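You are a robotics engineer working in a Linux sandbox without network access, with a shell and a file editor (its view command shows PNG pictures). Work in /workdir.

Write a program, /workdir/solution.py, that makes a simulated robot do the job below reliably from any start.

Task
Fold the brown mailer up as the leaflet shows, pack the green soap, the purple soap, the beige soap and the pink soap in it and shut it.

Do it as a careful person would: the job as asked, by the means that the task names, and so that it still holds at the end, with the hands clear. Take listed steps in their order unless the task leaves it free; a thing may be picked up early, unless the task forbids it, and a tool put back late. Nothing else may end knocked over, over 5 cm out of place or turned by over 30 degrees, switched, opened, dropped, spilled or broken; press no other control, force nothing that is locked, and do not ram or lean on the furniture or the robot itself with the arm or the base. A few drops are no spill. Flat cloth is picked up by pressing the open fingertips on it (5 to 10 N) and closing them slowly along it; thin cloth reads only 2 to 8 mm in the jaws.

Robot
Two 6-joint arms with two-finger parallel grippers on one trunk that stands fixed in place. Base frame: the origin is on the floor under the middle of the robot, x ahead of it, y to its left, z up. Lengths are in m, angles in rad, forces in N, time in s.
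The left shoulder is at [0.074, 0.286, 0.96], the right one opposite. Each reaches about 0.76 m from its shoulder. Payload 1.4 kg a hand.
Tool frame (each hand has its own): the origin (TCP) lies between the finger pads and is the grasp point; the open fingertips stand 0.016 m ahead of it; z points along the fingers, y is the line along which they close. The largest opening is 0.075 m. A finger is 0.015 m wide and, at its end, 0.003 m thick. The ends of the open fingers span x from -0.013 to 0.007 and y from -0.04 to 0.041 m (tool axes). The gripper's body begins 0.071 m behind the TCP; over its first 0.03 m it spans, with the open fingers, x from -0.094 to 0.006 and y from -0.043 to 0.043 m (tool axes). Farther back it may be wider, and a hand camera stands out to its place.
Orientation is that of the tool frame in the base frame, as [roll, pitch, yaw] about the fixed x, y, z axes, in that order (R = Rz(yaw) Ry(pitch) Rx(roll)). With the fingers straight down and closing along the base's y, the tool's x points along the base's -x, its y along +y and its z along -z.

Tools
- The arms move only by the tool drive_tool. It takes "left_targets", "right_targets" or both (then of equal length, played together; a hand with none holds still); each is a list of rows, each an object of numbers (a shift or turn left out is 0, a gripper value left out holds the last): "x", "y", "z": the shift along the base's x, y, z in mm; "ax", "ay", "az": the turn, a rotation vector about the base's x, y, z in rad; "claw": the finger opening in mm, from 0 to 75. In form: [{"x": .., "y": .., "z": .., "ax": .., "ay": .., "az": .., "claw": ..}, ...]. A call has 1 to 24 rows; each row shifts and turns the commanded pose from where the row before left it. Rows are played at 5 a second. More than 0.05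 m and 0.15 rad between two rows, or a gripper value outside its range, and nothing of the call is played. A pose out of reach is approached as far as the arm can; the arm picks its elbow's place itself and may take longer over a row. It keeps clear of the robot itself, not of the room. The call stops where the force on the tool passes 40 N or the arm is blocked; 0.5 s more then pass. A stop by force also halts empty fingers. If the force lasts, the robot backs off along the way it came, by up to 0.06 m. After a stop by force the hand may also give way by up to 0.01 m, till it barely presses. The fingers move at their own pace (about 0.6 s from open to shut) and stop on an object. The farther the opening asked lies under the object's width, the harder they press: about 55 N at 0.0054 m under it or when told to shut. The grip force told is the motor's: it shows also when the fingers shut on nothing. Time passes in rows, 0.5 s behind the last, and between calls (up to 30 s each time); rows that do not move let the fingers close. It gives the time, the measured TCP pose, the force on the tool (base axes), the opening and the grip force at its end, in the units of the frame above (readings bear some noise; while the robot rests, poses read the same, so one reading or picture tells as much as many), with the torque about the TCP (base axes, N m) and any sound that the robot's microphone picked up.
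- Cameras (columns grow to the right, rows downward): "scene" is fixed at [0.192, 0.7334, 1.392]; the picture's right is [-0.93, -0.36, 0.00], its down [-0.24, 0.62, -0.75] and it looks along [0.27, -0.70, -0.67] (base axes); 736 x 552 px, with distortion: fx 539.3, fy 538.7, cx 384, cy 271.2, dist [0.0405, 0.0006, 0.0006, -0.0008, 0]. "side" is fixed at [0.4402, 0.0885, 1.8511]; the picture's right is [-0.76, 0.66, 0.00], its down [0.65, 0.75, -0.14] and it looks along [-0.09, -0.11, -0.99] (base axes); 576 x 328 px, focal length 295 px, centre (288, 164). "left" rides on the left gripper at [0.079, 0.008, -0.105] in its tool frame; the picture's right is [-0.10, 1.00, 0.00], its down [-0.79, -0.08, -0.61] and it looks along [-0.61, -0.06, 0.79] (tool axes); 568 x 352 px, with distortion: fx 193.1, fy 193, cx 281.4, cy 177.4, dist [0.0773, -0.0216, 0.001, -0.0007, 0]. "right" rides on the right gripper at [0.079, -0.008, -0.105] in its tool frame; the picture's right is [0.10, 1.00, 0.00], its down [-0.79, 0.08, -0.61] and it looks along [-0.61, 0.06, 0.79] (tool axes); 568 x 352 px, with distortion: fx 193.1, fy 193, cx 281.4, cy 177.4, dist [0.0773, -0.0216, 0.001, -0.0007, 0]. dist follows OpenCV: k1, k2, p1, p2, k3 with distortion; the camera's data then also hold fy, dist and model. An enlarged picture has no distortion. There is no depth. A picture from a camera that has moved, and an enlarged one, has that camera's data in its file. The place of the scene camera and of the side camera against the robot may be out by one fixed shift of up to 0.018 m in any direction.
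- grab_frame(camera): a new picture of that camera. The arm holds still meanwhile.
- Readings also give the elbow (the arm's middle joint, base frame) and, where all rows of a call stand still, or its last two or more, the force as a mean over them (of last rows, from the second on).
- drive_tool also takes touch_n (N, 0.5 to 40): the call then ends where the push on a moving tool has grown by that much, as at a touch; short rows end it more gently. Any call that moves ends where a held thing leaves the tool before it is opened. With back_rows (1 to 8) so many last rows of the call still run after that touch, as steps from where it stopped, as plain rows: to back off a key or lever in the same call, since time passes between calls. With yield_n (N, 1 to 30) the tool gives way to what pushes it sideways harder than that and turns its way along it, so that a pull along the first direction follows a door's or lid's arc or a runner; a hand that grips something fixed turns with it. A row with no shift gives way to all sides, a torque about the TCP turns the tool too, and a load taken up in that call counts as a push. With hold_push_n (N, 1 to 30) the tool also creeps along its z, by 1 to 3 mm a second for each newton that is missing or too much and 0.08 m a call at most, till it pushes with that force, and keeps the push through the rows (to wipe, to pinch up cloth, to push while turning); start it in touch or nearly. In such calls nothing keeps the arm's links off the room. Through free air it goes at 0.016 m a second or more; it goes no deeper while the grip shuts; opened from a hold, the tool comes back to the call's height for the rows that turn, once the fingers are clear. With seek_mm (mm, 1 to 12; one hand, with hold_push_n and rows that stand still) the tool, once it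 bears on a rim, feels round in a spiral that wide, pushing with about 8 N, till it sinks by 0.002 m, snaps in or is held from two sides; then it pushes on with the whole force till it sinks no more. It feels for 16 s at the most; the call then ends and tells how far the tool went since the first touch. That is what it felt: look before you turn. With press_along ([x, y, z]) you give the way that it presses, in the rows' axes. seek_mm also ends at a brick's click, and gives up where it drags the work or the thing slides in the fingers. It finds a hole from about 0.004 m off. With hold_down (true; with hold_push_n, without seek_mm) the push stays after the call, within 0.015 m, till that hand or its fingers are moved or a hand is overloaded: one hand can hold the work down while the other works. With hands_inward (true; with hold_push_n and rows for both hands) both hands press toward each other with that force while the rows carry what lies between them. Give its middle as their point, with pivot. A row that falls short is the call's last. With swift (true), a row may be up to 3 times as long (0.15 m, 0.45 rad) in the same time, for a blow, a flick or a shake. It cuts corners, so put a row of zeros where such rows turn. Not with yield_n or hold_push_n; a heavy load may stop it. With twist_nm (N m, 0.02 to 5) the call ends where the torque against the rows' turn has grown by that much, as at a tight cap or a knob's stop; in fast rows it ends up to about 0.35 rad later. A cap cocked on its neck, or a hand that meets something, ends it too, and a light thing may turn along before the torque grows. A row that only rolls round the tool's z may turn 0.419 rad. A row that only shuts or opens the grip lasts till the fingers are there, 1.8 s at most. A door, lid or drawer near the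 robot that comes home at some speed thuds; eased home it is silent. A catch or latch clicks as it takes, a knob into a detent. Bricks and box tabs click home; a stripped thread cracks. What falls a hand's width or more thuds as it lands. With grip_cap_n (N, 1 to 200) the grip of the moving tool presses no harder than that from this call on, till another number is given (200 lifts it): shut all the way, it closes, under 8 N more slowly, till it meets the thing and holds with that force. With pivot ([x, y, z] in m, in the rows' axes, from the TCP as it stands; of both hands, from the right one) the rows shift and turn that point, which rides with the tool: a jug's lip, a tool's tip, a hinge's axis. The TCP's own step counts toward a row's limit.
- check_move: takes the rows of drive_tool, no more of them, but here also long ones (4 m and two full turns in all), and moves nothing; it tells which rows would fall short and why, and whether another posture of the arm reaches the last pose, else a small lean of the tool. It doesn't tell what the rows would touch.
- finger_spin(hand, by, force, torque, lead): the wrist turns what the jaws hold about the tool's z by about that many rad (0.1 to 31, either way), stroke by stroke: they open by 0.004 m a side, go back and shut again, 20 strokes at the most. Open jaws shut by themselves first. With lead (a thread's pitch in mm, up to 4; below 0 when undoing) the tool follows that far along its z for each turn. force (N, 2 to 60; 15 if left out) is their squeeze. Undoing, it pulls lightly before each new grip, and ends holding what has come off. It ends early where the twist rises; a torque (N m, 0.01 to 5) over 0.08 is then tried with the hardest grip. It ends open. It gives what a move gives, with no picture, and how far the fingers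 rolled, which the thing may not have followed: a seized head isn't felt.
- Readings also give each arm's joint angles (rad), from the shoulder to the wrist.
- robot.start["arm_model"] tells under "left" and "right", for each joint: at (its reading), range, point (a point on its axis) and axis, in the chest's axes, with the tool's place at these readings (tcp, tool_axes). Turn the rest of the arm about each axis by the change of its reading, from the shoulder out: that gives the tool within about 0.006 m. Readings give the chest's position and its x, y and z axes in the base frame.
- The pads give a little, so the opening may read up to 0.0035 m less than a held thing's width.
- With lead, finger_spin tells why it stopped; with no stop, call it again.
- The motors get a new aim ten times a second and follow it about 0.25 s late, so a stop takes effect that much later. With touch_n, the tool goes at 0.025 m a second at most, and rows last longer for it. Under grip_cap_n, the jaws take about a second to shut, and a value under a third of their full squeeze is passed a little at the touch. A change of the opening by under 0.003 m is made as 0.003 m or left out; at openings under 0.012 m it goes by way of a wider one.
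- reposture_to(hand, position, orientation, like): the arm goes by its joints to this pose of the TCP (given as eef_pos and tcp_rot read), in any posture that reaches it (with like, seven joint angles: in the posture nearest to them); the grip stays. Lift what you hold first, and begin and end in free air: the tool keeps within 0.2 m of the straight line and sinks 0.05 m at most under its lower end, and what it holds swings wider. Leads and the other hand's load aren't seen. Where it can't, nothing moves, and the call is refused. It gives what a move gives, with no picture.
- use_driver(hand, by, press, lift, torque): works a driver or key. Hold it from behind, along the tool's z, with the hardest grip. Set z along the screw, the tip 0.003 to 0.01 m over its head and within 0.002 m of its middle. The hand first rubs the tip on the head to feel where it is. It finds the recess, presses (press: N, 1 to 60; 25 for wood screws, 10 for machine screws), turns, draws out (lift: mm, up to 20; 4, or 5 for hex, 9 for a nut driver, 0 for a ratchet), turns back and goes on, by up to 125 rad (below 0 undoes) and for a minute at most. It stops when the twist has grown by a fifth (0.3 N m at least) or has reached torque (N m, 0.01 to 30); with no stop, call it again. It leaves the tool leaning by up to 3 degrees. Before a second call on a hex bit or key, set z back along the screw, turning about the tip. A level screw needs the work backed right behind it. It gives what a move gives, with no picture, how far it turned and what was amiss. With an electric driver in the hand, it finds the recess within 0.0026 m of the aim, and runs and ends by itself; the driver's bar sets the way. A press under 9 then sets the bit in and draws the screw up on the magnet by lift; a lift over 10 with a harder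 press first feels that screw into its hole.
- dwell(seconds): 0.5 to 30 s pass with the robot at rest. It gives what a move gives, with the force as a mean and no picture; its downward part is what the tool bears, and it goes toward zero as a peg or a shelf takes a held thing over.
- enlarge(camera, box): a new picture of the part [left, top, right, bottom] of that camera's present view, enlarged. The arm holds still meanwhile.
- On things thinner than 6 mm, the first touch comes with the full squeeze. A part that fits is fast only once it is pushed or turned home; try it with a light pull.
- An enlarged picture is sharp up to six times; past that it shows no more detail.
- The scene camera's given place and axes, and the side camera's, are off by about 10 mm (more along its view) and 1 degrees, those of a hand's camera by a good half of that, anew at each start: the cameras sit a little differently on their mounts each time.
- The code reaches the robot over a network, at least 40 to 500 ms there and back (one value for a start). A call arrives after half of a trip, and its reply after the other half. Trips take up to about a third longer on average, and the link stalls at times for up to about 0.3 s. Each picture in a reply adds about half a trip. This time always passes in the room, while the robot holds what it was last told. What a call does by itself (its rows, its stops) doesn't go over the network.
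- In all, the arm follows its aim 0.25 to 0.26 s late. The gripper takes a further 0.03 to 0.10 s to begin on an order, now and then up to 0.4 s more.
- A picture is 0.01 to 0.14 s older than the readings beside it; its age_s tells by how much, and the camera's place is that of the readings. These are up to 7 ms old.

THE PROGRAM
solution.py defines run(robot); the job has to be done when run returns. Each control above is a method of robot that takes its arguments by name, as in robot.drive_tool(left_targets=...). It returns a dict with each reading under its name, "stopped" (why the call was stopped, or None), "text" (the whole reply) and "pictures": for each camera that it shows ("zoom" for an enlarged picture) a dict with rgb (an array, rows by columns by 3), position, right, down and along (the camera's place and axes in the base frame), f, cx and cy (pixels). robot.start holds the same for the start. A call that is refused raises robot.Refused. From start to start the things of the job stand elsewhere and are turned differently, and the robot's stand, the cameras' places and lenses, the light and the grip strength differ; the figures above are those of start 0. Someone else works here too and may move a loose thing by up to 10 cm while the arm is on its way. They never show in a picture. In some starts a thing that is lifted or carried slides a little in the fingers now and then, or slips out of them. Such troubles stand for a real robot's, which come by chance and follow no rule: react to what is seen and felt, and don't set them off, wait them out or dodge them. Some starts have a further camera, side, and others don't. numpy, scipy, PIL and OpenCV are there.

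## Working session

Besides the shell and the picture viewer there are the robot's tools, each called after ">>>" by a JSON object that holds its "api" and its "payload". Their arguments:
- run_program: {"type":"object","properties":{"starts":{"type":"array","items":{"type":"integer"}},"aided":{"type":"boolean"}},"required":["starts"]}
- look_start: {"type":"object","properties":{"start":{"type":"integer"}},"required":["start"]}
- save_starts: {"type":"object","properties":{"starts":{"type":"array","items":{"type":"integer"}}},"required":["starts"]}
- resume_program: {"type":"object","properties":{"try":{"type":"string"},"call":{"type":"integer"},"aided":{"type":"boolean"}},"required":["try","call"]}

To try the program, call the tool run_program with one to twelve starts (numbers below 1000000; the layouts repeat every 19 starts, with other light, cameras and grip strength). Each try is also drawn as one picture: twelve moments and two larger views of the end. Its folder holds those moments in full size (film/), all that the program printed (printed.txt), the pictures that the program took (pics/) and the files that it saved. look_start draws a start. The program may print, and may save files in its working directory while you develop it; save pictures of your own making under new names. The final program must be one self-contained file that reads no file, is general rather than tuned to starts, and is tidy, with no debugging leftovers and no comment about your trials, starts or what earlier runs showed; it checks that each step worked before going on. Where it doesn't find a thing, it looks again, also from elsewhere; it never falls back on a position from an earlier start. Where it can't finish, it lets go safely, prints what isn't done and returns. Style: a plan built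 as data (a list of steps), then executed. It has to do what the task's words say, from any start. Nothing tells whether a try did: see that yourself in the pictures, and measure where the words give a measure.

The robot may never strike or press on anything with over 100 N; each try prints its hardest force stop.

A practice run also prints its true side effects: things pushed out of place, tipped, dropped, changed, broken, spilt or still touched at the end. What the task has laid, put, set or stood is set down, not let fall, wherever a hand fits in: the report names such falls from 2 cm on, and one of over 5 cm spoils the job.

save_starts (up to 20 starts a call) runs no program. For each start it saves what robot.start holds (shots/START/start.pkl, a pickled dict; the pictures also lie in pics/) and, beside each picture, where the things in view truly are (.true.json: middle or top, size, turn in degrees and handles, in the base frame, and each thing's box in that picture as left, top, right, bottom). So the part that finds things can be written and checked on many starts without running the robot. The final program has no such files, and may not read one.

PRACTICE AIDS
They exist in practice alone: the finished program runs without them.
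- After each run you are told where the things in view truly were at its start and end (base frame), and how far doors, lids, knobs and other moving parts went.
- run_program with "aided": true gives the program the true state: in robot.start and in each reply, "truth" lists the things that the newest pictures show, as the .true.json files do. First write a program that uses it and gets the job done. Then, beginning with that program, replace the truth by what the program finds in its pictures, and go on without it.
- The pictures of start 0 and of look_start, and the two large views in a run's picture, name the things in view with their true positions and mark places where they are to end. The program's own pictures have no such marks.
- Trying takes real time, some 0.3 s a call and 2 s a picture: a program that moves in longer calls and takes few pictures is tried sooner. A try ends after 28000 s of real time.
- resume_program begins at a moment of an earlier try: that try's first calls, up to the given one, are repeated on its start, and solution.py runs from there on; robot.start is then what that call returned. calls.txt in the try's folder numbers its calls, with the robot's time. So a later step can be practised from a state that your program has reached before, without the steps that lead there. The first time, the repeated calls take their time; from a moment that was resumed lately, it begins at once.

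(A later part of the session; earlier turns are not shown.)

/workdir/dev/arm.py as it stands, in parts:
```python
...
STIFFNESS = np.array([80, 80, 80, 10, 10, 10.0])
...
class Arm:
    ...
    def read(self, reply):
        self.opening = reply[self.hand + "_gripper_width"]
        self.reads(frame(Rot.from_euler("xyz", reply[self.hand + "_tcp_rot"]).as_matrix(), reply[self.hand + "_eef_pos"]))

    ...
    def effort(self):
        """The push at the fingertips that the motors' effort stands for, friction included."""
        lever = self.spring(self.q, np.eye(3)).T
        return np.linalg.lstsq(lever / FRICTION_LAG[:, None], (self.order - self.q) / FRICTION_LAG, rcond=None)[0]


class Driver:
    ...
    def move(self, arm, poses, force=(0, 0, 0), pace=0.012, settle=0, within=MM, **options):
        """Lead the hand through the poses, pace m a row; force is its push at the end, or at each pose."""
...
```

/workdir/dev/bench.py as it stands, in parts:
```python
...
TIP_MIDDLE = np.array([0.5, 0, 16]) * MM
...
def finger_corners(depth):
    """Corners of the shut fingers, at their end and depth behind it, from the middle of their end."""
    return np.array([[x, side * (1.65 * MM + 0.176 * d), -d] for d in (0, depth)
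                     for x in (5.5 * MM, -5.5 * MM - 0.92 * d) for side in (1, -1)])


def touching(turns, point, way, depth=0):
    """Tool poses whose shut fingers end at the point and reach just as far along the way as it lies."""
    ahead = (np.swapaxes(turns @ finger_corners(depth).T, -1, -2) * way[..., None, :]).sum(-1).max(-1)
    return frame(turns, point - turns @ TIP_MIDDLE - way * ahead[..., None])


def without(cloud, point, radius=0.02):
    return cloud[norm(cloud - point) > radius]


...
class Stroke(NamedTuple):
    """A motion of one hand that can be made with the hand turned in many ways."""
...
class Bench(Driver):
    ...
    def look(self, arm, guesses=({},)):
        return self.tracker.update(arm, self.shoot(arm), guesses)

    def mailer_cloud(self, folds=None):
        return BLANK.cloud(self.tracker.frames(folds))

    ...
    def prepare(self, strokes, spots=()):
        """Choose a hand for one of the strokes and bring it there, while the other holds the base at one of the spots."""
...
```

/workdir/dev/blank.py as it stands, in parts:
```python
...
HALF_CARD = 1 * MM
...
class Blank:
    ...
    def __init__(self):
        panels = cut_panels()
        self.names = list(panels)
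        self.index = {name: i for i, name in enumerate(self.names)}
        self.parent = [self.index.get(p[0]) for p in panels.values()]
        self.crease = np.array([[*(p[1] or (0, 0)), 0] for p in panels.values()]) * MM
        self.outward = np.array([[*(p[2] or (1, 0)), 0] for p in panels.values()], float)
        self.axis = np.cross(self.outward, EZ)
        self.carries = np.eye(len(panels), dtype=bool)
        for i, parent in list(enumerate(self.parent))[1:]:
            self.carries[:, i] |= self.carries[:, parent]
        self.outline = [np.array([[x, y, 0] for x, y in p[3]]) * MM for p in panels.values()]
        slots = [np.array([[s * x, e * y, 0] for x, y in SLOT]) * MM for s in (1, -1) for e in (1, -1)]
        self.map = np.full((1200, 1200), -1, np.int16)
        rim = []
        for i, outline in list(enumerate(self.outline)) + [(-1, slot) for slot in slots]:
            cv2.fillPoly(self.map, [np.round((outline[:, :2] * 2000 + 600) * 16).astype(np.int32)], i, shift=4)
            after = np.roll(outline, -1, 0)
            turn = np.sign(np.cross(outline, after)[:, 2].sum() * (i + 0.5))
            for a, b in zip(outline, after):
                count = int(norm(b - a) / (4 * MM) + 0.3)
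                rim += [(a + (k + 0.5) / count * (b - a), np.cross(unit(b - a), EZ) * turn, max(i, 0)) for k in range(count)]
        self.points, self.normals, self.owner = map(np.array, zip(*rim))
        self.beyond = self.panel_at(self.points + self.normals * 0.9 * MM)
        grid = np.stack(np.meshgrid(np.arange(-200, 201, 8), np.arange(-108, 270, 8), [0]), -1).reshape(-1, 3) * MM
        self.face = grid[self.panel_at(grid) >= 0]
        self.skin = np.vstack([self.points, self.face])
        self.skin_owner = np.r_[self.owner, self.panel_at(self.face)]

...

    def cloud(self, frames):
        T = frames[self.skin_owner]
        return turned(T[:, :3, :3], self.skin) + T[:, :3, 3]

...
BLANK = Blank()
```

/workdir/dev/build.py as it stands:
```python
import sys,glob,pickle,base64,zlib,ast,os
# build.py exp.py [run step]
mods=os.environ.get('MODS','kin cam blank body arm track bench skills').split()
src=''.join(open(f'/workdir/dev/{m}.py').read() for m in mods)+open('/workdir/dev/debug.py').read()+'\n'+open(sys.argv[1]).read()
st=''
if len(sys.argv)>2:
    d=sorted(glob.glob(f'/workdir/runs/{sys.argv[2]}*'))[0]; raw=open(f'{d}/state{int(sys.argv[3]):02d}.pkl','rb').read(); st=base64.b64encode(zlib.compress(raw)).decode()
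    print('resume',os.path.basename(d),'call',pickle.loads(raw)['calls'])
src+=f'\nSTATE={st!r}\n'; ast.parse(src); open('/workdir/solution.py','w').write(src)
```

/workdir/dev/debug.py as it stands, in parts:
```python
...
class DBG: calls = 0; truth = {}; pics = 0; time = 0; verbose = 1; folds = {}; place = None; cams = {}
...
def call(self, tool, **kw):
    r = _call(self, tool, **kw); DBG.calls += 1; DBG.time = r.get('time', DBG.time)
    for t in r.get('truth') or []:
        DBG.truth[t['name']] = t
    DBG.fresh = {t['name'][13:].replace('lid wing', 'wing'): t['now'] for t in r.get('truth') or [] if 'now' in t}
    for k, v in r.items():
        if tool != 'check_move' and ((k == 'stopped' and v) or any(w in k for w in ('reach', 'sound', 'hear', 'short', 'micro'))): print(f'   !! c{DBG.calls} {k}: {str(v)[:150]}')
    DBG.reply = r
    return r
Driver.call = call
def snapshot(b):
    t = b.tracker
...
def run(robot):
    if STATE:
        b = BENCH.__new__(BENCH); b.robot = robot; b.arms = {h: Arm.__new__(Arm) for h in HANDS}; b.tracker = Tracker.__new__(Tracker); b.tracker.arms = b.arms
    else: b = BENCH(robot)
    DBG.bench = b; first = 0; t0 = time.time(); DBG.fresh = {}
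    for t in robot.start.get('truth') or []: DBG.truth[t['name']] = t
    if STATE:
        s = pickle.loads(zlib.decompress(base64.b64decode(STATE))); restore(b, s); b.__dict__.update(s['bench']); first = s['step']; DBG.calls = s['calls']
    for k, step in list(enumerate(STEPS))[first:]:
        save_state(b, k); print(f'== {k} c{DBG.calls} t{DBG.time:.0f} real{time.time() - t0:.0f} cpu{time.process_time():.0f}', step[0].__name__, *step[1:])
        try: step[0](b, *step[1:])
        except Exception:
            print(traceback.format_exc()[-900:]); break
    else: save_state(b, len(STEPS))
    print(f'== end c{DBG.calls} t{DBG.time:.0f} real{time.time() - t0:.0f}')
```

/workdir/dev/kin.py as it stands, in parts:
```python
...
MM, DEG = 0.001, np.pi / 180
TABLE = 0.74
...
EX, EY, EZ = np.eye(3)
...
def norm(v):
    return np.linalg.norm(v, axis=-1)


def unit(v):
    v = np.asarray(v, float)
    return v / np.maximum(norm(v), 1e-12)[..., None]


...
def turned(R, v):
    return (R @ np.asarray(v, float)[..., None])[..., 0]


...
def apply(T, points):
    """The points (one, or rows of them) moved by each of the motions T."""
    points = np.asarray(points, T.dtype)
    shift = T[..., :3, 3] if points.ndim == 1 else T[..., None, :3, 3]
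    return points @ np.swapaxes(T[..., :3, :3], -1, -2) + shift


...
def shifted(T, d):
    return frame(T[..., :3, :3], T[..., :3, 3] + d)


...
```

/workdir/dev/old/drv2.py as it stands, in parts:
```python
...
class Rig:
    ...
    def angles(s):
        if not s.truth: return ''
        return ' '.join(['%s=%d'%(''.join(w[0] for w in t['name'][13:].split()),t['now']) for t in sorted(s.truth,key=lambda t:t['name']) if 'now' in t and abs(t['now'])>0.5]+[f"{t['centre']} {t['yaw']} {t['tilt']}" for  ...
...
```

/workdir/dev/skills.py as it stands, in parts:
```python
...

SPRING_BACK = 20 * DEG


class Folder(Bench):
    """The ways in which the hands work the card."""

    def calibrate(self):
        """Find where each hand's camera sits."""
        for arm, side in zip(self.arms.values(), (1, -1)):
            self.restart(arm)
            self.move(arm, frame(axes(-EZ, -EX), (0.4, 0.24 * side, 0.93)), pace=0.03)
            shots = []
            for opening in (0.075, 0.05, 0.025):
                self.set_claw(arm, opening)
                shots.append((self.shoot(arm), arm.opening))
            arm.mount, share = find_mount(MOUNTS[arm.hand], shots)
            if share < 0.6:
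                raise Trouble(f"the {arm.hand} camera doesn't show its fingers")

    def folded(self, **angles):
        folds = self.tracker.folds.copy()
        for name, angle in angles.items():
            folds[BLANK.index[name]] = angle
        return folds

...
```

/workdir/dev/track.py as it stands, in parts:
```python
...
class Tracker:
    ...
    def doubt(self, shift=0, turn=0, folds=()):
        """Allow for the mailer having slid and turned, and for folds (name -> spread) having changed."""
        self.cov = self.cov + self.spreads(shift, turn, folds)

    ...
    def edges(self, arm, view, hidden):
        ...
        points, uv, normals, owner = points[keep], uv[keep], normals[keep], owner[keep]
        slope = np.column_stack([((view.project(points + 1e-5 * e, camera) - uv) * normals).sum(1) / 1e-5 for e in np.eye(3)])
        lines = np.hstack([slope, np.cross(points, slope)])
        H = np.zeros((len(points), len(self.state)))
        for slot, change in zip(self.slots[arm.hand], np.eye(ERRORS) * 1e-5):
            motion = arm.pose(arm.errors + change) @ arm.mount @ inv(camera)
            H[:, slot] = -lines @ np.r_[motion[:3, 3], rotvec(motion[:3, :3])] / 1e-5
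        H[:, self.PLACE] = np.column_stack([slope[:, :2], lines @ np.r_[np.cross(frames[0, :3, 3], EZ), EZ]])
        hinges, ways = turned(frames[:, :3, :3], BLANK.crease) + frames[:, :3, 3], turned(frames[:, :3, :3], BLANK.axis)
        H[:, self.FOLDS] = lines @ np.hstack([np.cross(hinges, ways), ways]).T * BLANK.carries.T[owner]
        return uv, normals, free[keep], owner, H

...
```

View /workdir/runs/024_start11/film.png

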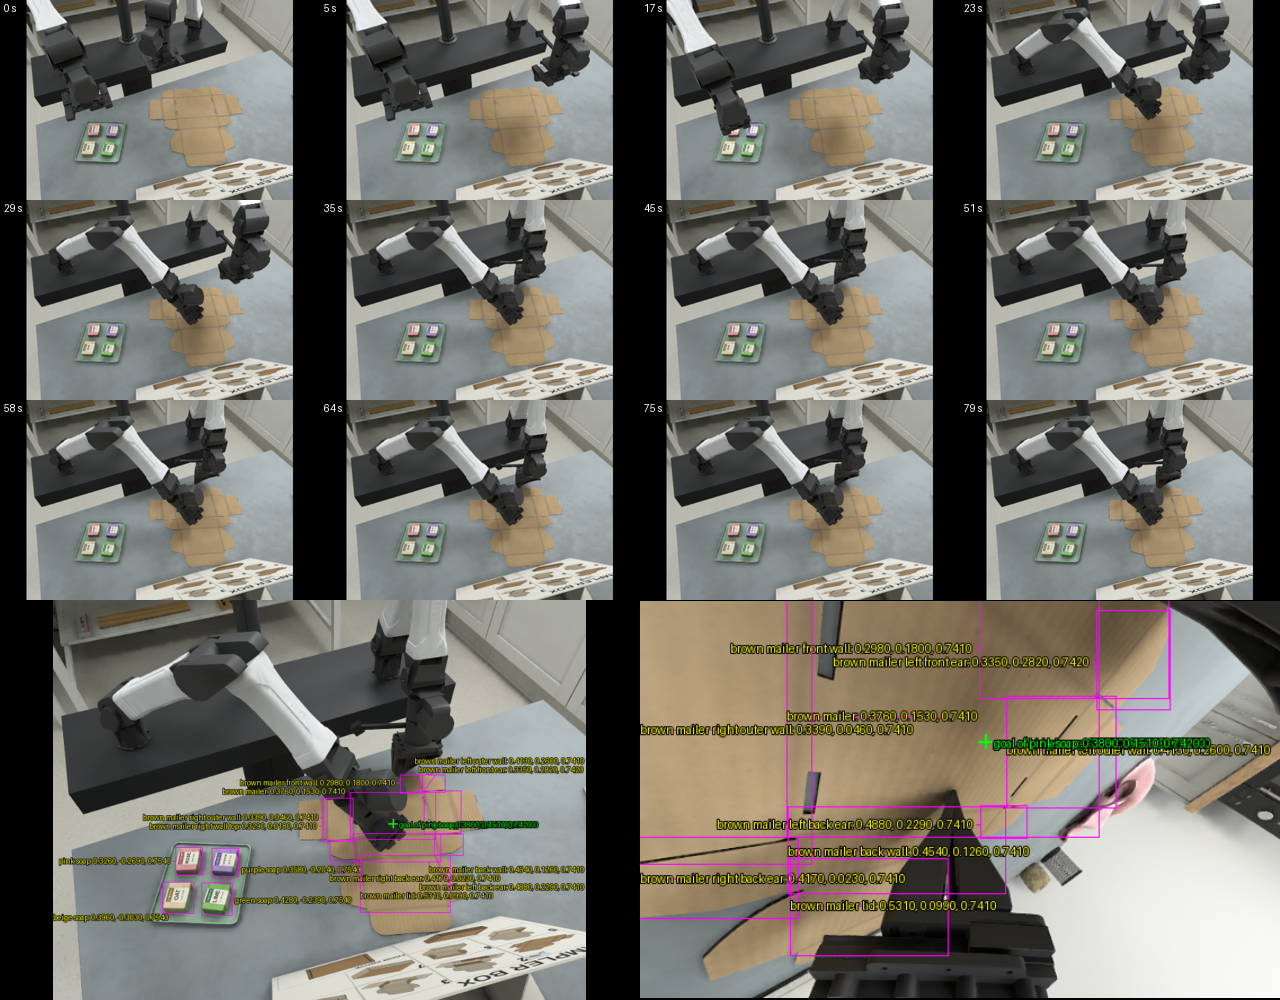

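```bash
cd /workdir; python3 - <<'EOF'
s=open('dev/blank.py').read()
s=s.replace("        grid = np.stack(","        self.hinged = np.array([np.sum((self.owner == i) & (self.beyond == p)) * 4 * MM + 1e-9 for i, p in enumerate(self.parent)])\n        grid = np.stack(")
s=s.replace('''    def cloud(self''','''    def hinges(self, frames):
        """A point on each crease, and each crease's direction."""
        return turned(frames[:, :3, :3], self.crease) + frames[:, :3, 3], turned(frames[:, :3, :3], self.axis)

    def cloud(self''')
open('dev/blank.py','w').write(s)
s=open('dev/track.py').read()
s=s.replace("turned(frames[:, :3, :3], BLANK.crease) + frames[:, :3, 3], turned(frames[:, :3, :3], BLANK.axis)","BLANK.hinges(frames)")
open('dev/track.py','w').write(s)
s=open('dev/skills.py').read()
a=s.index('    def folded(')
s=s[:a]+'''    def flexed(self, bend, angle):
        """All folds, and the push across the panel, when the bend has brought its crease to this angle."""
        folds, i = bend.rest.copy(), BLANK.index[bend.name]
        folds[i] = angle
        frames = self.tracker.frames(folds)
        point, _, normal = bend.rim(frames)
        hinges, ways = BLANK.hinges(frames)
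        levers = np.cross(ways, point - hinges) @ normal * BLANK.carries[:, bend.panel]
        push = np.clip((angle - bend.rest[i]) / SPRING_BACK, -1, 1) * CREASE_STRENGTH * BLANK.hinged[i] / levers[i]
        give = SPRING_BACK * np.clip(push * levers / CREASE_STRENGTH / BLANK.hinged, -1, 1)
        give[[0, i]] = 0
        return folds + give, push

    def pushing(self, bend, turns, angle):
        """Tool poses in which the shut fingers reach past the panel's rim and touch it from behind, with their push,
        and how squarely they bear on the panel."""
        folds, push = self.flexed(bend, angle)
        edge, out, normal = bend.rim(self.tracker.frames(folds))
        normal = normal * bend.way
        along, ahead = np.cross(out, normal), turns[..., 2]
        flat = unit(ahead - (ahead @ along)[..., None] * along)
        on_face = (flat @ normal > 0)[..., None]
        side = np.where(on_face, normal, np.cross(flat, along))
        low = bend.rim(self.tracker.frames(bend.rest))[0][2] - TABLE - HALF_CARD
        depth = min(OVERLAP, max(low, 0) + OVERLAP * max(0, 2 * np.cos(np.arcsin(np.clip(normal[2], 0, 1))) - 1.4) / 0.6)
        poses = touching(turns, edge - normal * HALF_CARD + depth * np.where(on_face, -out, flat), side, depth)
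        square = side @ normal
        wedge = bend.wedge * np.clip((0.85 - square) / 0.6, 0, 1)
        return poses, abs(push) * normal - wedge[..., None] * out, square

    def bending(self, bend, angles):
        """The stroke that takes the bend through these angles."""
        def course(turns):
            poses, _, square = zip(*(self.pushing(bend, turns, angle) for angle in angles))
            _, out, normal = bend.rim(self.tracker.frames(bend.rest))
            merit = 2 * np.mean(square, 0) - 9 * (np.min(square, 0) < (-0.25 if bend.wedge else 0.6))
            if bend.low:
                return [shifted(poses[0], 0.007 * out + 0.014 * EZ), *poses], merit + self.catching(turns, out, poses[0])
            back = np.where(square[0][..., None] > 0.6, -bend.way * normal, out)
            return [shifted(poses[0], 0.012 * back - 0.008 * turns[..., 2]), *poses], merit
        states = [self.flexed(bend, angle) for angle in [angles[0], *angles]]
        rims = [bend.rim(self.tracker.frames(folds)) for folds, _ in states]
        forces = [push * normal - bend.wedge * max(normal[2], 0) ** 2 * out * (k > 0) for k, ((_, push), (_, out, normal)) in enumerate(zip(states, rims))]
        return Stroke(course, [without(self.mailer_cloud(folds), rim[0]) for (folds, _), rim in zip(states, rims)], forces)

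    @staticmethod
    def catching(turns, out, poses):
        """How well fingers that stand on the table catch a flat card's edge: they must not overhang it."""
        points = np.swapaxes(turns @ np.vstack([finger_corners(d * MM) for d in (1, 2, 3, 4, 6)]).T, -1, -2)
        height, ahead = points[..., 2] - points[..., 2].min(-1, keepdims=True), -points @ out
        overhang = np.where(height < 4.1 * MM, ahead, -1).max(-1) - np.where(height < 0.75 * MM, ahead, -1).max(-1)
        return np.where(overhang < 1.0 * MM, -2 * overhang / MM - 3 * (1 + turns[..., 2, 2]), -9)

    def bend(self, name, spots, angle, holds=(), wedge=0):
        """Push the named crease to the angle, at one of the spots, and let it go."""
        i, rest = BLANK.index[name], self.tracker.folds.copy()
        bends = [Bend(name, spot, rest, np.sign(angle - rest[i]), wedge, self.tracker.frames()) for spot in spots]
        strokes = [self.bending(bend, np.linspace(rest[i], angle, 2 + int(abs(angle - rest[i]) / (30 * DEG)))) for bend in bends]
        work = self.prepare(strokes, holds)
        arm, bend = work.arm, bends[[stroke is work.stroke for stroke in strokes].index(True)]
        bend.rest = rest = self.tracker.folds.copy()

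        def follow(start, end, loaded=True, **options):
            poses, forces, _ = zip(*(self.pushing(bend, work.turn, a) for a in np.linspace(start, end, 2 + int(abs(end - start) / (8 * DEG)))[1:]))
            self.move(arm, poses, np.array(forces) * loaded, **options)

        def measure(expected, unloaded):
            spread = {BLANK.names[k]: (10 if k == i else 5) * DEG for k in np.nonzero(BLANK.carries[:, bend.panel])[0][1:]}
            self.tracker.doubt(1.5 * MM, 0.7 * DEG, spread)
            self.look(arm, [dict(zip(BLANK.names, folds)) for folds in (expected, unloaded)])
            return self.tracker.folds[i]

        first, force, _ = self.pushing(bend, work.turn, rest[i])
        if bend.low:
            out = bend.rim(self.tracker.frames())[1]
            first = shifted(first, EZ * max(0, TABLE - apply(first, finger_corners(0) + TIP_MIDDLE)[:, 2].min()))
            self.move(arm, shifted(first, 4 * MM * out), pace=0.005, settle=1)
            self.move(arm, [first] * 2, [force / 2 - EZ, force], pace=0.004)
        else:
            self.move(arm, first, force, pace=0.006)
        stages = [rest[i] + 14 * DEG, rest[i] + 35 * DEG] if bend.low else []
        told = now = rest[i]
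        for goal in [a for a in stages + [angle - bend.way * 10 * DEG] if (a - rest[i]) * bend.way > 8 * DEG and (angle - a) * bend.way > 0] + [angle] * 3:
            if abs(now - angle) < 1.5 * DEG or (now - angle) * bend.way > 0:
                break
            follow(told, told + goal - now, pace=0.008)
            told += goal - now
            dropped = rest.copy()
            dropped[i] = rest[i] + bend.way * max(0, (now - rest[i]) * bend.way - SPRING_BACK)
            now = measure(self.flexed(bend, goal)[0], dropped)
            if (told - now) * bend.way > 22 * DEG:
                break
        rest = rest.copy()
        rest[i] += bend.way * max(0, (now - rest[i]) * bend.way - SPRING_BACK)
        if (told - now) * bend.way <= 22 * DEG:
            follow(told, rest[i], loaded=False, pace=0.012)
        _, out, normal = bend.rim(self.tracker.frames(rest))
        self.move(arm, shifted(arm.aim, 0.012 * unit(0.7 * out - bend.way * normal * (normal[2] < 0.8)) - 0.008 * work.turn[:, 2]))
        return measure(rest, self.tracker.folds.copy())
'''
s=s.replace('''SPRING_BACK = 20 * DEG
''','''SPRING_BACK = 20 * DEG
CREASE_STRENGTH = 0.95      # N m for each m of crease
OVERLAP = 9 * MM


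class Bend:
    """A push on a panel's rim, at a spot (mm, in the flat drawing), that turns the named crease one way from rest.
    wedge is the push along the panel that lets friction carry it where the fingers can't get behind it."""

    def __init__(self, name, spot, rest, way, wedge, frames):
        self.name, self.spot, self.rest, self.way, self.wedge = name, np.array([*spot, 0]) * MM, rest, way, wedge
        nearest = np.argmin(norm(BLANK.points - self.spot) + (BLANK.beyond >= 0))
        self.panel, self.out = BLANK.owner[nearest], BLANK.normals[nearest]
        self.low = wedge > 0 and self.rim(frames)[0][2] < TABLE + 6 * MM

    def rim(self, frames):
        """The spot's place, the way out of the panel there, and the panel's normal."""
        T = frames[self.panel]
        return apply(T, self.spot), T[:3, :3] @ self.out, T[:3, 2]
''')
open('dev/skills.py','w').write(s)
s=open('dev/debug.py').read()
s=s.replace("    DBG.reply = r\n","""    DBG.reply = r
    for h, a in self.arms.items():
        if tool == 'drive_tool' and h + '_targets' in kw and norm(r[h + '_ft_force']) > 27: print(f'   ! c{DBG.calls} {h} ft', r[h + '_ft_force'], 'mine', a.effort(), 'q', a.q, 'tau', (a.order - a.q) * STIFFNESS)
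""")
s=s.replace("step[0].__name__, *step[1:])","step[0].__name__, *[x for x in step[1:] if not isinstance(x, list)])")
open('dev/debug.py','w').write(s)
EOF
cat > dev/e0.py <<'EOF'
BENCH=Folder
def setup(b):
    m=DBG.truth['brown mailer']; b.tracker.place[:]=m['centre'][0],m['centre'][1],m['yaw']*DEG
    b.calibrate()
    for a in b.arms.values(): b.look(a)
def bend(b,name,spots,angle,holds=(),wedge=0): b.bend(name,spots,angle*DEG,[(x*MM,y*MM) for x,y in holds],wedge)
def fold(b,name,spots,goal,holds=(),wedge=0,tol=3):
    i=BLANK.index[name]
    for k in range(4):
        now=b.tracker.folds[i]/DEG
        if abs(now-goal)<tol: return
        bend(b,name,spots,goal+20*np.sign(goal-now),holds,wedge if now<50 else 0)
EOF
cat dev/e0.py > /tmp/e.py; cat >> /tmp/e.py <<'EOF'
STEPS=[(setup,),(fold,'front wall',[(22,-108.3),(-22,-108.3)],86,[(0,20),(0,35)],9),(zoom,'fw'),
 (fold,'back wall',[(92,206.8),(-92,206.8)],86,[(50,0),(-50,0),(0,-20)],6),(zoom,'bw')]
EOF
python3 dev/build.py /tmp/e.py 024 1
```

```text
resume 024_start11 call 18
```

>>> {"api": "resume_program", "payload": {"try": "024_start11", "call": 18, "aided": true}}

```text
start 11: the program ran to its end; ended at 172 s after 115 calls; force stops 0; side effects: sampler is still touched; picture: runs/025_start11/film.png
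truly, at the start (base frame, m): brown mailer middle [0.373, 0.154, 0.741], turned -109.0 degrees; green soap middle [0.428, -0.239, 0.754], turned 149.0 degrees; brown mailer inside top [0.377, 0.152, 0.742], turned -109.0 degrees; purple soap middle [0.358, -0.204, 0.754], turned 152.0 degrees; beige soap middle [0.396, -0.303, 0.754], turned 155.0 degrees; pink soap middle [0.326, -0.269, 0.754], turned 158.0 degrees; green soap tray middle [0.377, -0.254, 0.745], turned 154.0 degrees; brown mailer right front ear middle [0.261, 0.077, 0.741], turned to -0.0 degrees (shut 90.0, open 0.0); brown mailer right wall top middle [0.327, 0.019, 0.741], turned to 0.0 degrees (shut 90.0, open 0.0); brown mailer right inner wall middle [0.318, -0.008, 0.741], turned to 0.0 degrees (shut 90.0, open 0.0); brown mailer right outer wall middle [0.337, 0.046, 0.741], turned to -0.0 degrees (shut 90.0, open 0.0); brown mailer right back ear middle [0.415, 0.024, 0.741], turned to 0.0 degrees (shut 90.0, open 0.0); brown mailer front wall middle [0.295, 0.18, 0.741], turned to 0.0 degrees (shut 90.0, open 0.0); brown mailer back wall middle [0.451, 0.127, 0.741], turned to -0.0 degrees (shut 90.0, open 0.0); brown mailer right lid wing middle [0.498, 0.009, 0.741], turned to 0.0 degrees (shut 90.0, open 0.0); brown mailer left front ear middle [0.332, 0.283, 0.741], turned to -0.0 degrees (shut 90.0, open 0.0)
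truly, at the end (base frame, m): brown mailer middle [0.374, 0.154, 0.741], turned -109.0 degrees; green soap middle [0.428, -0.239, 0.754], turned 149.0 degrees; brown mailer inside top [0.378, 0.153, 0.742], turned -109.0 degrees; purple soap middle [0.358, -0.204, 0.754], turned 152.0 degrees; beige soap middle [0.396, -0.303, 0.754], turned 155.0 degrees; pink soap middle [0.326, -0.269, 0.754], turned 158.0 degrees; brown mailer left outer wall middle [0.411, 0.261, 0.741], turned to 0.0 degrees (shut 90.0, open 0.0); brown mailer front wall middle [0.296, 0.181, 0.741], turned to 0.0 degrees (shut 90.0, open 0.0); brown mailer left front ear middle [0.333, 0.283, 0.742], turned to 1.3 degrees (shut 90.0, open 0.0); brown mailer left wall top middle [0.421, 0.289, 0.741], turned to -0.0 degrees (shut 90.0, open 0.0); brown mailer left back ear middle [0.486, 0.23, 0.741], turned to 0.0 degrees (shut 90.0, open 0.0); brown mailer back wall middle [0.452, 0.127, 0.741], turned to 0.0 degrees (shut 90.0, open 0.0); brown mailer left inner wall middle [0.43, 0.316, 0.741], turned to -0.0 degrees (shut 90.0, open 0.0); brown mailer right lid wing middle [0.499, 0.009, 0.741], turned to -0.0 degrees (shut 90.0, open 0.0); brown mailer right back ear middle [0.415, 0.025, 0.741], turned to 0.1 degrees (shut 90.0, open 0.0); brown mailer right outer wall middle [0.337, 0.047, 0.741], turned to 0.0 degrees (shut 90.0, open 0.0)
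truly, parts that move: brown mailer right front ear turns from 90 (shut) to 0 (open) degrees: -0 at the start, -0 to 1.1 on the way, 1.1 at the end; brown mailer right wall top turns from 90 (shut) to 0 (open) degrees: 0 at the start, 0 to 0 on the way, 0 at the end; brown mailer right inner wall turns from 90 (shut) to 0 (open) degrees: 0 at the start, 0 to 0 on the way, 0 at the end; brown mailer right outer wall turns from 90 (shut) to 0 (open) degrees: -0 at the start, -0 to -0 on the way, 0 at the end; brown mailer right back ear turns from 90 (shut) to 0 (open) degrees: 0 at the start, 0 to 0.1 on the way, 0.1 at the end; brown mailer front wall turns from 90 (shut) to 0 (open) degrees: 0 at the start, 0 to 0.1 on the way, 0 at the end; brown mailer back wall turns from 90 (shut) to 0 (open) degrees: -0 at the start, -0 to -0 on the way, 0 at the end; brown mailer right lid wing turns from 90 (shut) to 0 (open) degrees: 0 at the start, 0 to 0 on the way, -0 at the end
4, 153, 741, -109, 0) est[ 377.6  154.9 -108.7]
  c46 look l 0.98/126 d0.3 tip[-24.6 -67.5  47.4] F[-0.1 -0.4 -0.1]
  c48 look l 0.98/126 d0.3 tip[ -21.5 -106.1   44.6] F[-2.  -2.2  4.1]
  c48 arrive l s3.6 z[  0   2 -10] x[10  0  0]
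  c50 look l 0.92/132 d0.3 tip[ -23.  -116.4   12.1] F[ 0.6  2.1 -6.7]
  c56 look l 0.98/118 d0.3 tip[-31.9 -44.7  39. ] F[ 0.2  0.8 -1.1]
  c58 look l 0.98/127 d0.4 tip[-25.6 -67.3  46.4] F[-0.1 -0.6  0.9]
  c60 look l 0.97/126 d0.7 tip[ -22.  -107.7   43.6] F[-1.7 -2.2  4.4]
  c60 arrive l s3.6 z[  0   2 -10] x[10  0  0]
  c62 look l 0.92/131 d0.2 tip[ -23.3 -116.2   12.5] F[ 1.6  2.1 -5.2]
  c68 look l 0.98/116 d0.3 tip[-31.4 -41.4  40. ] F[ 0.8  1.3 -3.8]
  c70 look l 0.98/125 d0.4 tip[-24.3 -68.3  47.2] F[-0.2 -0.4  0.3]
  c72 look l 0.98/126 d0.5 tip[ -23.3 -107.    44.9] F[-1.3 -1.4  1.9]
== 2 c72 t83 real99 cpu6 zoom fw
  c74 zoom fw
== 3 c74 t83 real102 cpu6 fold back wall 86 6
  c76 arrive l s2.6 z[ 0  7 -7] x[10  0  0]
  c79 look l 0.96/140 d1.2 tip[-51.9  -9.4  22.3] F[-0.1 -0.9  1.8] M(375, 154, 741, -109, 0) est[ 378.1  155.5 -108.6]
  c83 arrive r s3.1 z[-6  0 -8] x[ 6  7 -4]
  c85 look r 0.90/260 d0.5 tip[ 93.4 211.9  13.3] F[-1.9  0.7 -1.8]
  c92 look r 0.93/292 d2.5 tip[ 95.2 173.5  31.5] F[ 1.9 -0.8  2.7] M(374, 154, 741, -109, 0) est[ 379.1  153.8 -108.8]
  c94 look r 0.96/300 d0.7 tip[ 93.8 134.9 111.6] F[ 2.4 -0.9  3.1]
  c96 look r 0.98/312 d0.2 tip[101.7 153.6 122.6] F[ 3.4 -1.7  6.7]
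  c96 arrive r s3.2 z[-6  0 -8] x[ 6  7 -4]
  c98 look r 0.90/256 d0.2 tip[ 97.1 216.4  11.4] F[-1.2  0.7 -0.7]
  c104 look r 0.93/292 d0.3 tip[ 96.5 176.   32.5] F[ 2.1 -1.   3. ]
  c106 look r 0.97/297 d0.6 tip[ 93.3 134.4 111.9] F[ 2.4 -0.9  3.1]
  c108 look r 0.99/313 d0.4 tip[101.9 153.6 122.9] F[ 3.2 -1.8  6.6]
  c108 arrive r s3.2 z[-6  0 -8] x[ 6  7 -4]
  c110 look r 0.90/259 d0.4 tip[ 95.8 215.7  12.7] F[-1.3  0.9 -1. ]
  c116 look r 0.93/293 d0.4 tip[ 94.9 174.9  32.6] F[ 2.1 -0.8  3.2]
  c118 look r 0.97/299 d0.5 tip[ 94.1 133.8 110. ] F[ 2.4 -0.8  3.1]
  c120 look r 0.99/314 d0.4 tip[102.3 154.  120.9] F[ 3.4 -1.7  6.8]
  c120 arrive r s3.2 z[-6  0 -8] x[ 6  7 -4]
  c122 look r 0.89/257 d0.3 tip[ 97.2 216.8  11.3] F[-1.3  0.7 -0.8]
  c128 look r 0.92/293 d0.4 tip[ 98.1 172.8  29.2] F[ 2.1 -0.7  3.4]
  c130 look r 0.97/300 d0.1 tip[ 94.6 133.6 110.5] F[ 2.8 -1.1  3.4]
  c132 look r 0.98/312 d0.7 tip[102.  152.7 120.1] F[ 3.5 -1.8  7.2]
== 4 c132 t171 real239 cpu11 zoom bw
  c133 zoom bw
== end c133 t171 real240
```

```bash
cd /workdir && ls dev && wc -l dev/*.py && cat dev/kin.py dev/cam.py
```

```text
arm.py
bench.py
blank.py
body.py
build.py
cam.py
debug.py
e0.py
e1.py
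e2.py
e3.py
kin.py
last.sh
lib.py
mk.sh
mont.py
old
plot.py
show.py
skills.py
track.py
  177 dev/arm.py
  176 dev/bench.py
  108 dev/blank.py
  130 dev/body.py
    9 dev/build.py
   63 dev/cam.py
   88 dev/debug.py
   12 dev/e0.py
   46 dev/e1.py
   39 dev/e2.py
   32 dev/e3.py
  159 dev/kin.py
   14 dev/lib.py
   11 dev/mont.py
   10 dev/plot.py
   26 dev/show.py
  140 dev/skills.py
  195 dev/track.py
 1435 total
import functools
from typing import Callable, NamedTuple

import cv2
import numpy as np
from scipy import ndimage
from scipy.optimize import least_squares
from scipy.sparse.csgraph import dijkstra
from scipy.spatial import ConvexHull, cKDTree
from scipy.spatial.transform import Rotation as Rot

MM, DEG = 0.001, np.pi / 180
TABLE = 0.74
HANDS = ("left", "right")
OTHER = {"left": "right", "right": "left"}
EX, EY, EZ = np.eye(3)


class Trouble(Exception):
    """A step can't be done as things stand."""


# ---------------------------------------------------------------- geometry

def rot(vector):
    return Rot.from_rotvec(vector).as_matrix()


def rotvec(matrix):
    return Rot.from_matrix(matrix).as_rotvec()


def norm(v):
    return np.linalg.norm(v, axis=-1)


def unit(v):
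    v = np.asarray(v, float)
    return v / np.maximum(norm(v), 1e-12)[..., None]


def wrapped(angle, period=2 * np.pi):
    return (angle + period / 2) % period - period / 2


def frame(R=np.eye(3), p=(0, 0, 0)):
    R, p = np.asarray(R), np.asarray(p)
    T = np.zeros(np.broadcast_shapes(R.shape[:-2], p.shape[:-1]) + (4, 4))
    T[..., :3, :3], T[..., :3, 3], T[..., 3, 3] = R, p, 1
    return T


def turned(R, v):
    return (R @ np.asarray(v, float)[..., None])[..., 0]


def inv(T):
    back = np.swapaxes(T[..., :3, :3], -1, -2)
    return frame(back, -turned(back, T[..., :3, 3]))


def apply(T, points):
    """The points (one, or rows of them) moved by each of the motions T."""
    points = np.asarray(points, T.dtype)
    shift = T[..., :3, 3] if points.ndim == 1 else T[..., None, :3, 3]
    return points @ np.swapaxes(T[..., :3, :3], -1, -2) + shift


def about(point, axis, angle):
    """The motion that turns by angle about the line through point along axis."""
    R = rot(np.asarray(axis, float) * angle)
    return frame(R, point - R @ point)


def shifted(T, d):
    return frame(T[..., :3, :3], T[..., :3, 3] + d)


def blend(A, B, t):
    return frame(rot(t * rotvec(B[:3, :3] @ A[:3, :3].T)) @ A[:3, :3], A[:3, 3] + t * (B[:3, 3] - A[:3, 3]))


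def axes(z, x):
    """Tool axes with the fingers along z and the camera side as near to x as can be."""
    z = unit(z)
    x = unit(np.asarray(x, float) - np.dot(x, z) * z)
    return np.column_stack([x, np.cross(z, x), z])


def on_table(x, y, yaw, z=TABLE + MM):
    return frame(rot(EZ * yaw), (x, y, z))


def yaw_of(T):
    return np.arctan2(T[1, 0], T[0, 0])


# ---------------------------------------------------------------- the arms

SHOULDER = {"left": np.array([0.06, 0.3, 0.96]), "right": np.array([0.06, -0.3, 0.96])}
UPPER, FORE, FORE_BEND = 0.264, np.hypot(0.245, 0.06), np.arctan2(0.06, 0.245)
LIMITS = np.array([[-2.58, 2.58], [-1.536, 2.059], [0.035, 3.054], [-1.536, 1.536], [-1.536, 1.536], [-2.059, 2.059]])
TIP = np.array([0, 0, 0.016])


def joints(hand, T):
    """Joint angles (elbow up) for tool poses T; out of reach, the elbow is straight."""
    x, z = T[..., :3, 0], T[..., :3, 2]
    w = T[..., :3, 3] - 0.044 * x - 0.1663 * z - SHOULDER[hand]
    q1 = np.arctan2(w[..., 1], w[..., 0])
    c, s = np.cos(q1), np.sin(q1)
    zr, zt = z[..., 0] * c + z[..., 1] * s, z[..., 1] * c - z[..., 0] * s
    xr, xt = x[..., 0] * c + x[..., 1] * s, x[..., 1] * c - x[..., 0] * s
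    pitch, q5 = np.arctan2(-zr, -z[..., 2]), np.arcsin(np.clip(zt, -1, 1))
    r = np.hypot(w[..., 0], w[..., 1]) + 0.074 * np.sin(pitch) - 0.02
    h = w[..., 2] + 0.074 * np.cos(pitch)
    bend = np.arccos(np.clip((r * r + h * h - UPPER ** 2 - FORE ** 2) / (2 * UPPER * FORE), -1, 1))
    q2 = np.arctan2(r, h) - np.arctan2(FORE * np.sin(bend), UPPER + FORE * np.cos(bend))
    q3 = bend + FORE_BEND
    q6 = np.arctan2(xt / np.maximum(np.cos(q5), 1e-9), x[..., 2] * np.sin(pitch) - xr * np.cos(pitch))
    return np.stack([q1, q2, q3, pitch + np.pi - q2 - q3, q5, q6], -1)


def leeway(q):
    """The least angle by which a joint stays off its stop, or the elbow off being stretched."""
    return np.minimum(np.minimum(q - LIMITS[:, 0], LIMITS[:, 1] - q).min(-1), 0.5 * (q[..., 2] - FORE_BEND - 0.25))


def chain(hand, q):
    """Tool poses for joint angles q, with a point on each joint's axis and those axes."""
    a1, a2, a3, a4, a5, a6 = np.moveaxis(np.asarray(q)[..., None], -2, 0)
    out, side = np.cos(a1) * EX + np.sin(a1) * EY, np.cos(a1) * EY - np.sin(a1) * EX

    def way(angle):
        return np.sin(angle) * out + np.cos(angle) * EZ
    p1 = SHOULDER[hand] + 0 * out
    p2 = p1 + 0.02 * out
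    p3 = p2 + UPPER * way(a2)
    p4 = p3 + FORE * way(a2 + a3 - FORE_BEND)
    down, ahead = way(a2 + a3 + a4), way(a2 + a3 + a4 - np.pi / 2)
    p5 = p4 + 0.074 * down
    z, y = np.cos(a5) * down + np.sin(a5) * side, np.cos(a5) * side - np.sin(a5) * down
    x, y = np.sin(a6) * y - np.cos(a6) * ahead, np.cos(a6) * y + np.sin(a6) * ahead
    T = frame(np.stack([x, y, z], -1), p5 + 0.044 * x + 0.1663 * z)
    return T, np.stack([p1, p2, p3, p4, p5, p5], -2), np.stack([EZ + 0 * out, side, side, side, ahead, z], -2)


def torques(hand, q, force):
    """The joint torques with which the fingertips push with this force."""
    T, points, ways = chain(hand, q)
    return turned(np.cross(ways, apply(T, TIP)[..., None, :] - points), force)


def weight(hand, q):
    """The torques that the arm's own weight puts on its joints."""
    T, p, ways = chain(hand, q)
    parts = [((p[1] + p[2]) / 2, 1.4, 2), ((p[2] + p[3]) / 2, 1.0, 3), (p[3], 0.4, 3), (p[4], 0.35, 4),
             (apply(T, [-0.035, 0, -0.1]), 0.8, 6)]
    return sum((np.cross(at - p, -9.81 * mass * EZ) * ways).sum(1) * (np.arange(6) < borne_by) for at, mass, borne_by in parts)


# ---------------------------------------------------------------- pictures

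class View:
    """A picture with its lens and the pose (camera to base) that came with it."""

    def __init__(self, picture):
        self.rgb = np.asarray(picture["rgb"])[..., :3].astype(np.float32)
        self.size = np.array(self.rgb.shape[1::-1])
        self.focal = np.array([picture["f"], picture.get("fy", picture["f"])])
        self.centre = np.array([picture["cx"], picture["cy"]])
        self.dist = np.asarray(picture.get("dist", np.zeros(5)), float)
        turn = Rot.from_matrix(np.column_stack([picture[k] for k in ("right", "down", "along")])).as_matrix()
        self.pose = frame(turn, picture["position"])

    def pixels(self, p):
        """Pixels of points given in the camera's axes; those that it can't see land far outside."""
        k1, k2, p1, p2, k3 = self.dist
        depth = np.maximum(p[..., 2], 1e-4)
        x, y = p[..., 0] / depth, p[..., 1] / depth
        r2 = np.minimum(x * x + y * y, 3.2)
        gain = 1 + r2 * (k1 + r2 * (k2 + r2 * k3))
        u = x * gain + 2 * p1 * x * y + p2 * (r2 + 2 * x * x)
        v = y * gain + 2 * p2 * x * y + p1 * (r2 + 2 * y * y)
        return np.clip(np.stack([u, v], -1), -20, 20) * self.focal + self.centre

    def project(self, points, pose=None):
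        return self.pixels(apply(inv(self.pose if pose is None else pose), points))

    def rays(self, uv):
        """Directions in the camera's axes through these pixels."""
        K = np.array([[self.focal[0], 0, self.centre[0]], [0, self.focal[1], self.centre[1]], [0, 0, 1]])
        xy = cv2.undistortPoints(np.asarray(uv, float).reshape(-1, 1, 2), K, self.dist)[:, 0]
        return np.column_stack([xy, np.ones(len(xy))])

    def on_level(self, uv, z):
        """Where the rays through these pixels meet the level plane at height z."""
        ways = self.rays(uv) @ self.pose[:3, :3].T
        return self.pose[:3, 3] + ways * ((z - self.pose[2, 3]) / np.minimum(ways[:, 2:], -1e-6))

    def holds(self, uv, border=2):
        return np.all((uv >= border) & (uv <= self.size - 1 - border), -1)


def sample(image, uv):
    uv = np.atleast_2d(uv).astype(np.float32)
    grid = uv if uv.ndim == 3 else uv[None]
    out = cv2.remap(image, grid[..., 0], grid[..., 1], cv2.INTER_LINEAR, borderMode=cv2.BORDER_REPLICATE)
    return out if uv.ndim == 3 else out[0]


def nudge(T, d):
    """T shifted by d[:3] and turned by d[3:] in its own axes."""
    return T @ frame(rot(d[3:6]), d[:3])


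def peak(score, steps):
    """For each row of score, the place of its highest value between the steps, and that value."""
    i = np.clip(score.argmax(1), 1, score.shape[1] - 2)
    a, b, c = (np.take_along_axis(score, (i + k)[:, None], 1)[:, 0] for k in (-1, 0, 1))
    part = np.clip(0.5 * (a - c) / np.minimum(a - 2 * b + c, -1e-9), -1, 1)
    return steps[i] + part * (steps[1] - steps[0]), b
```

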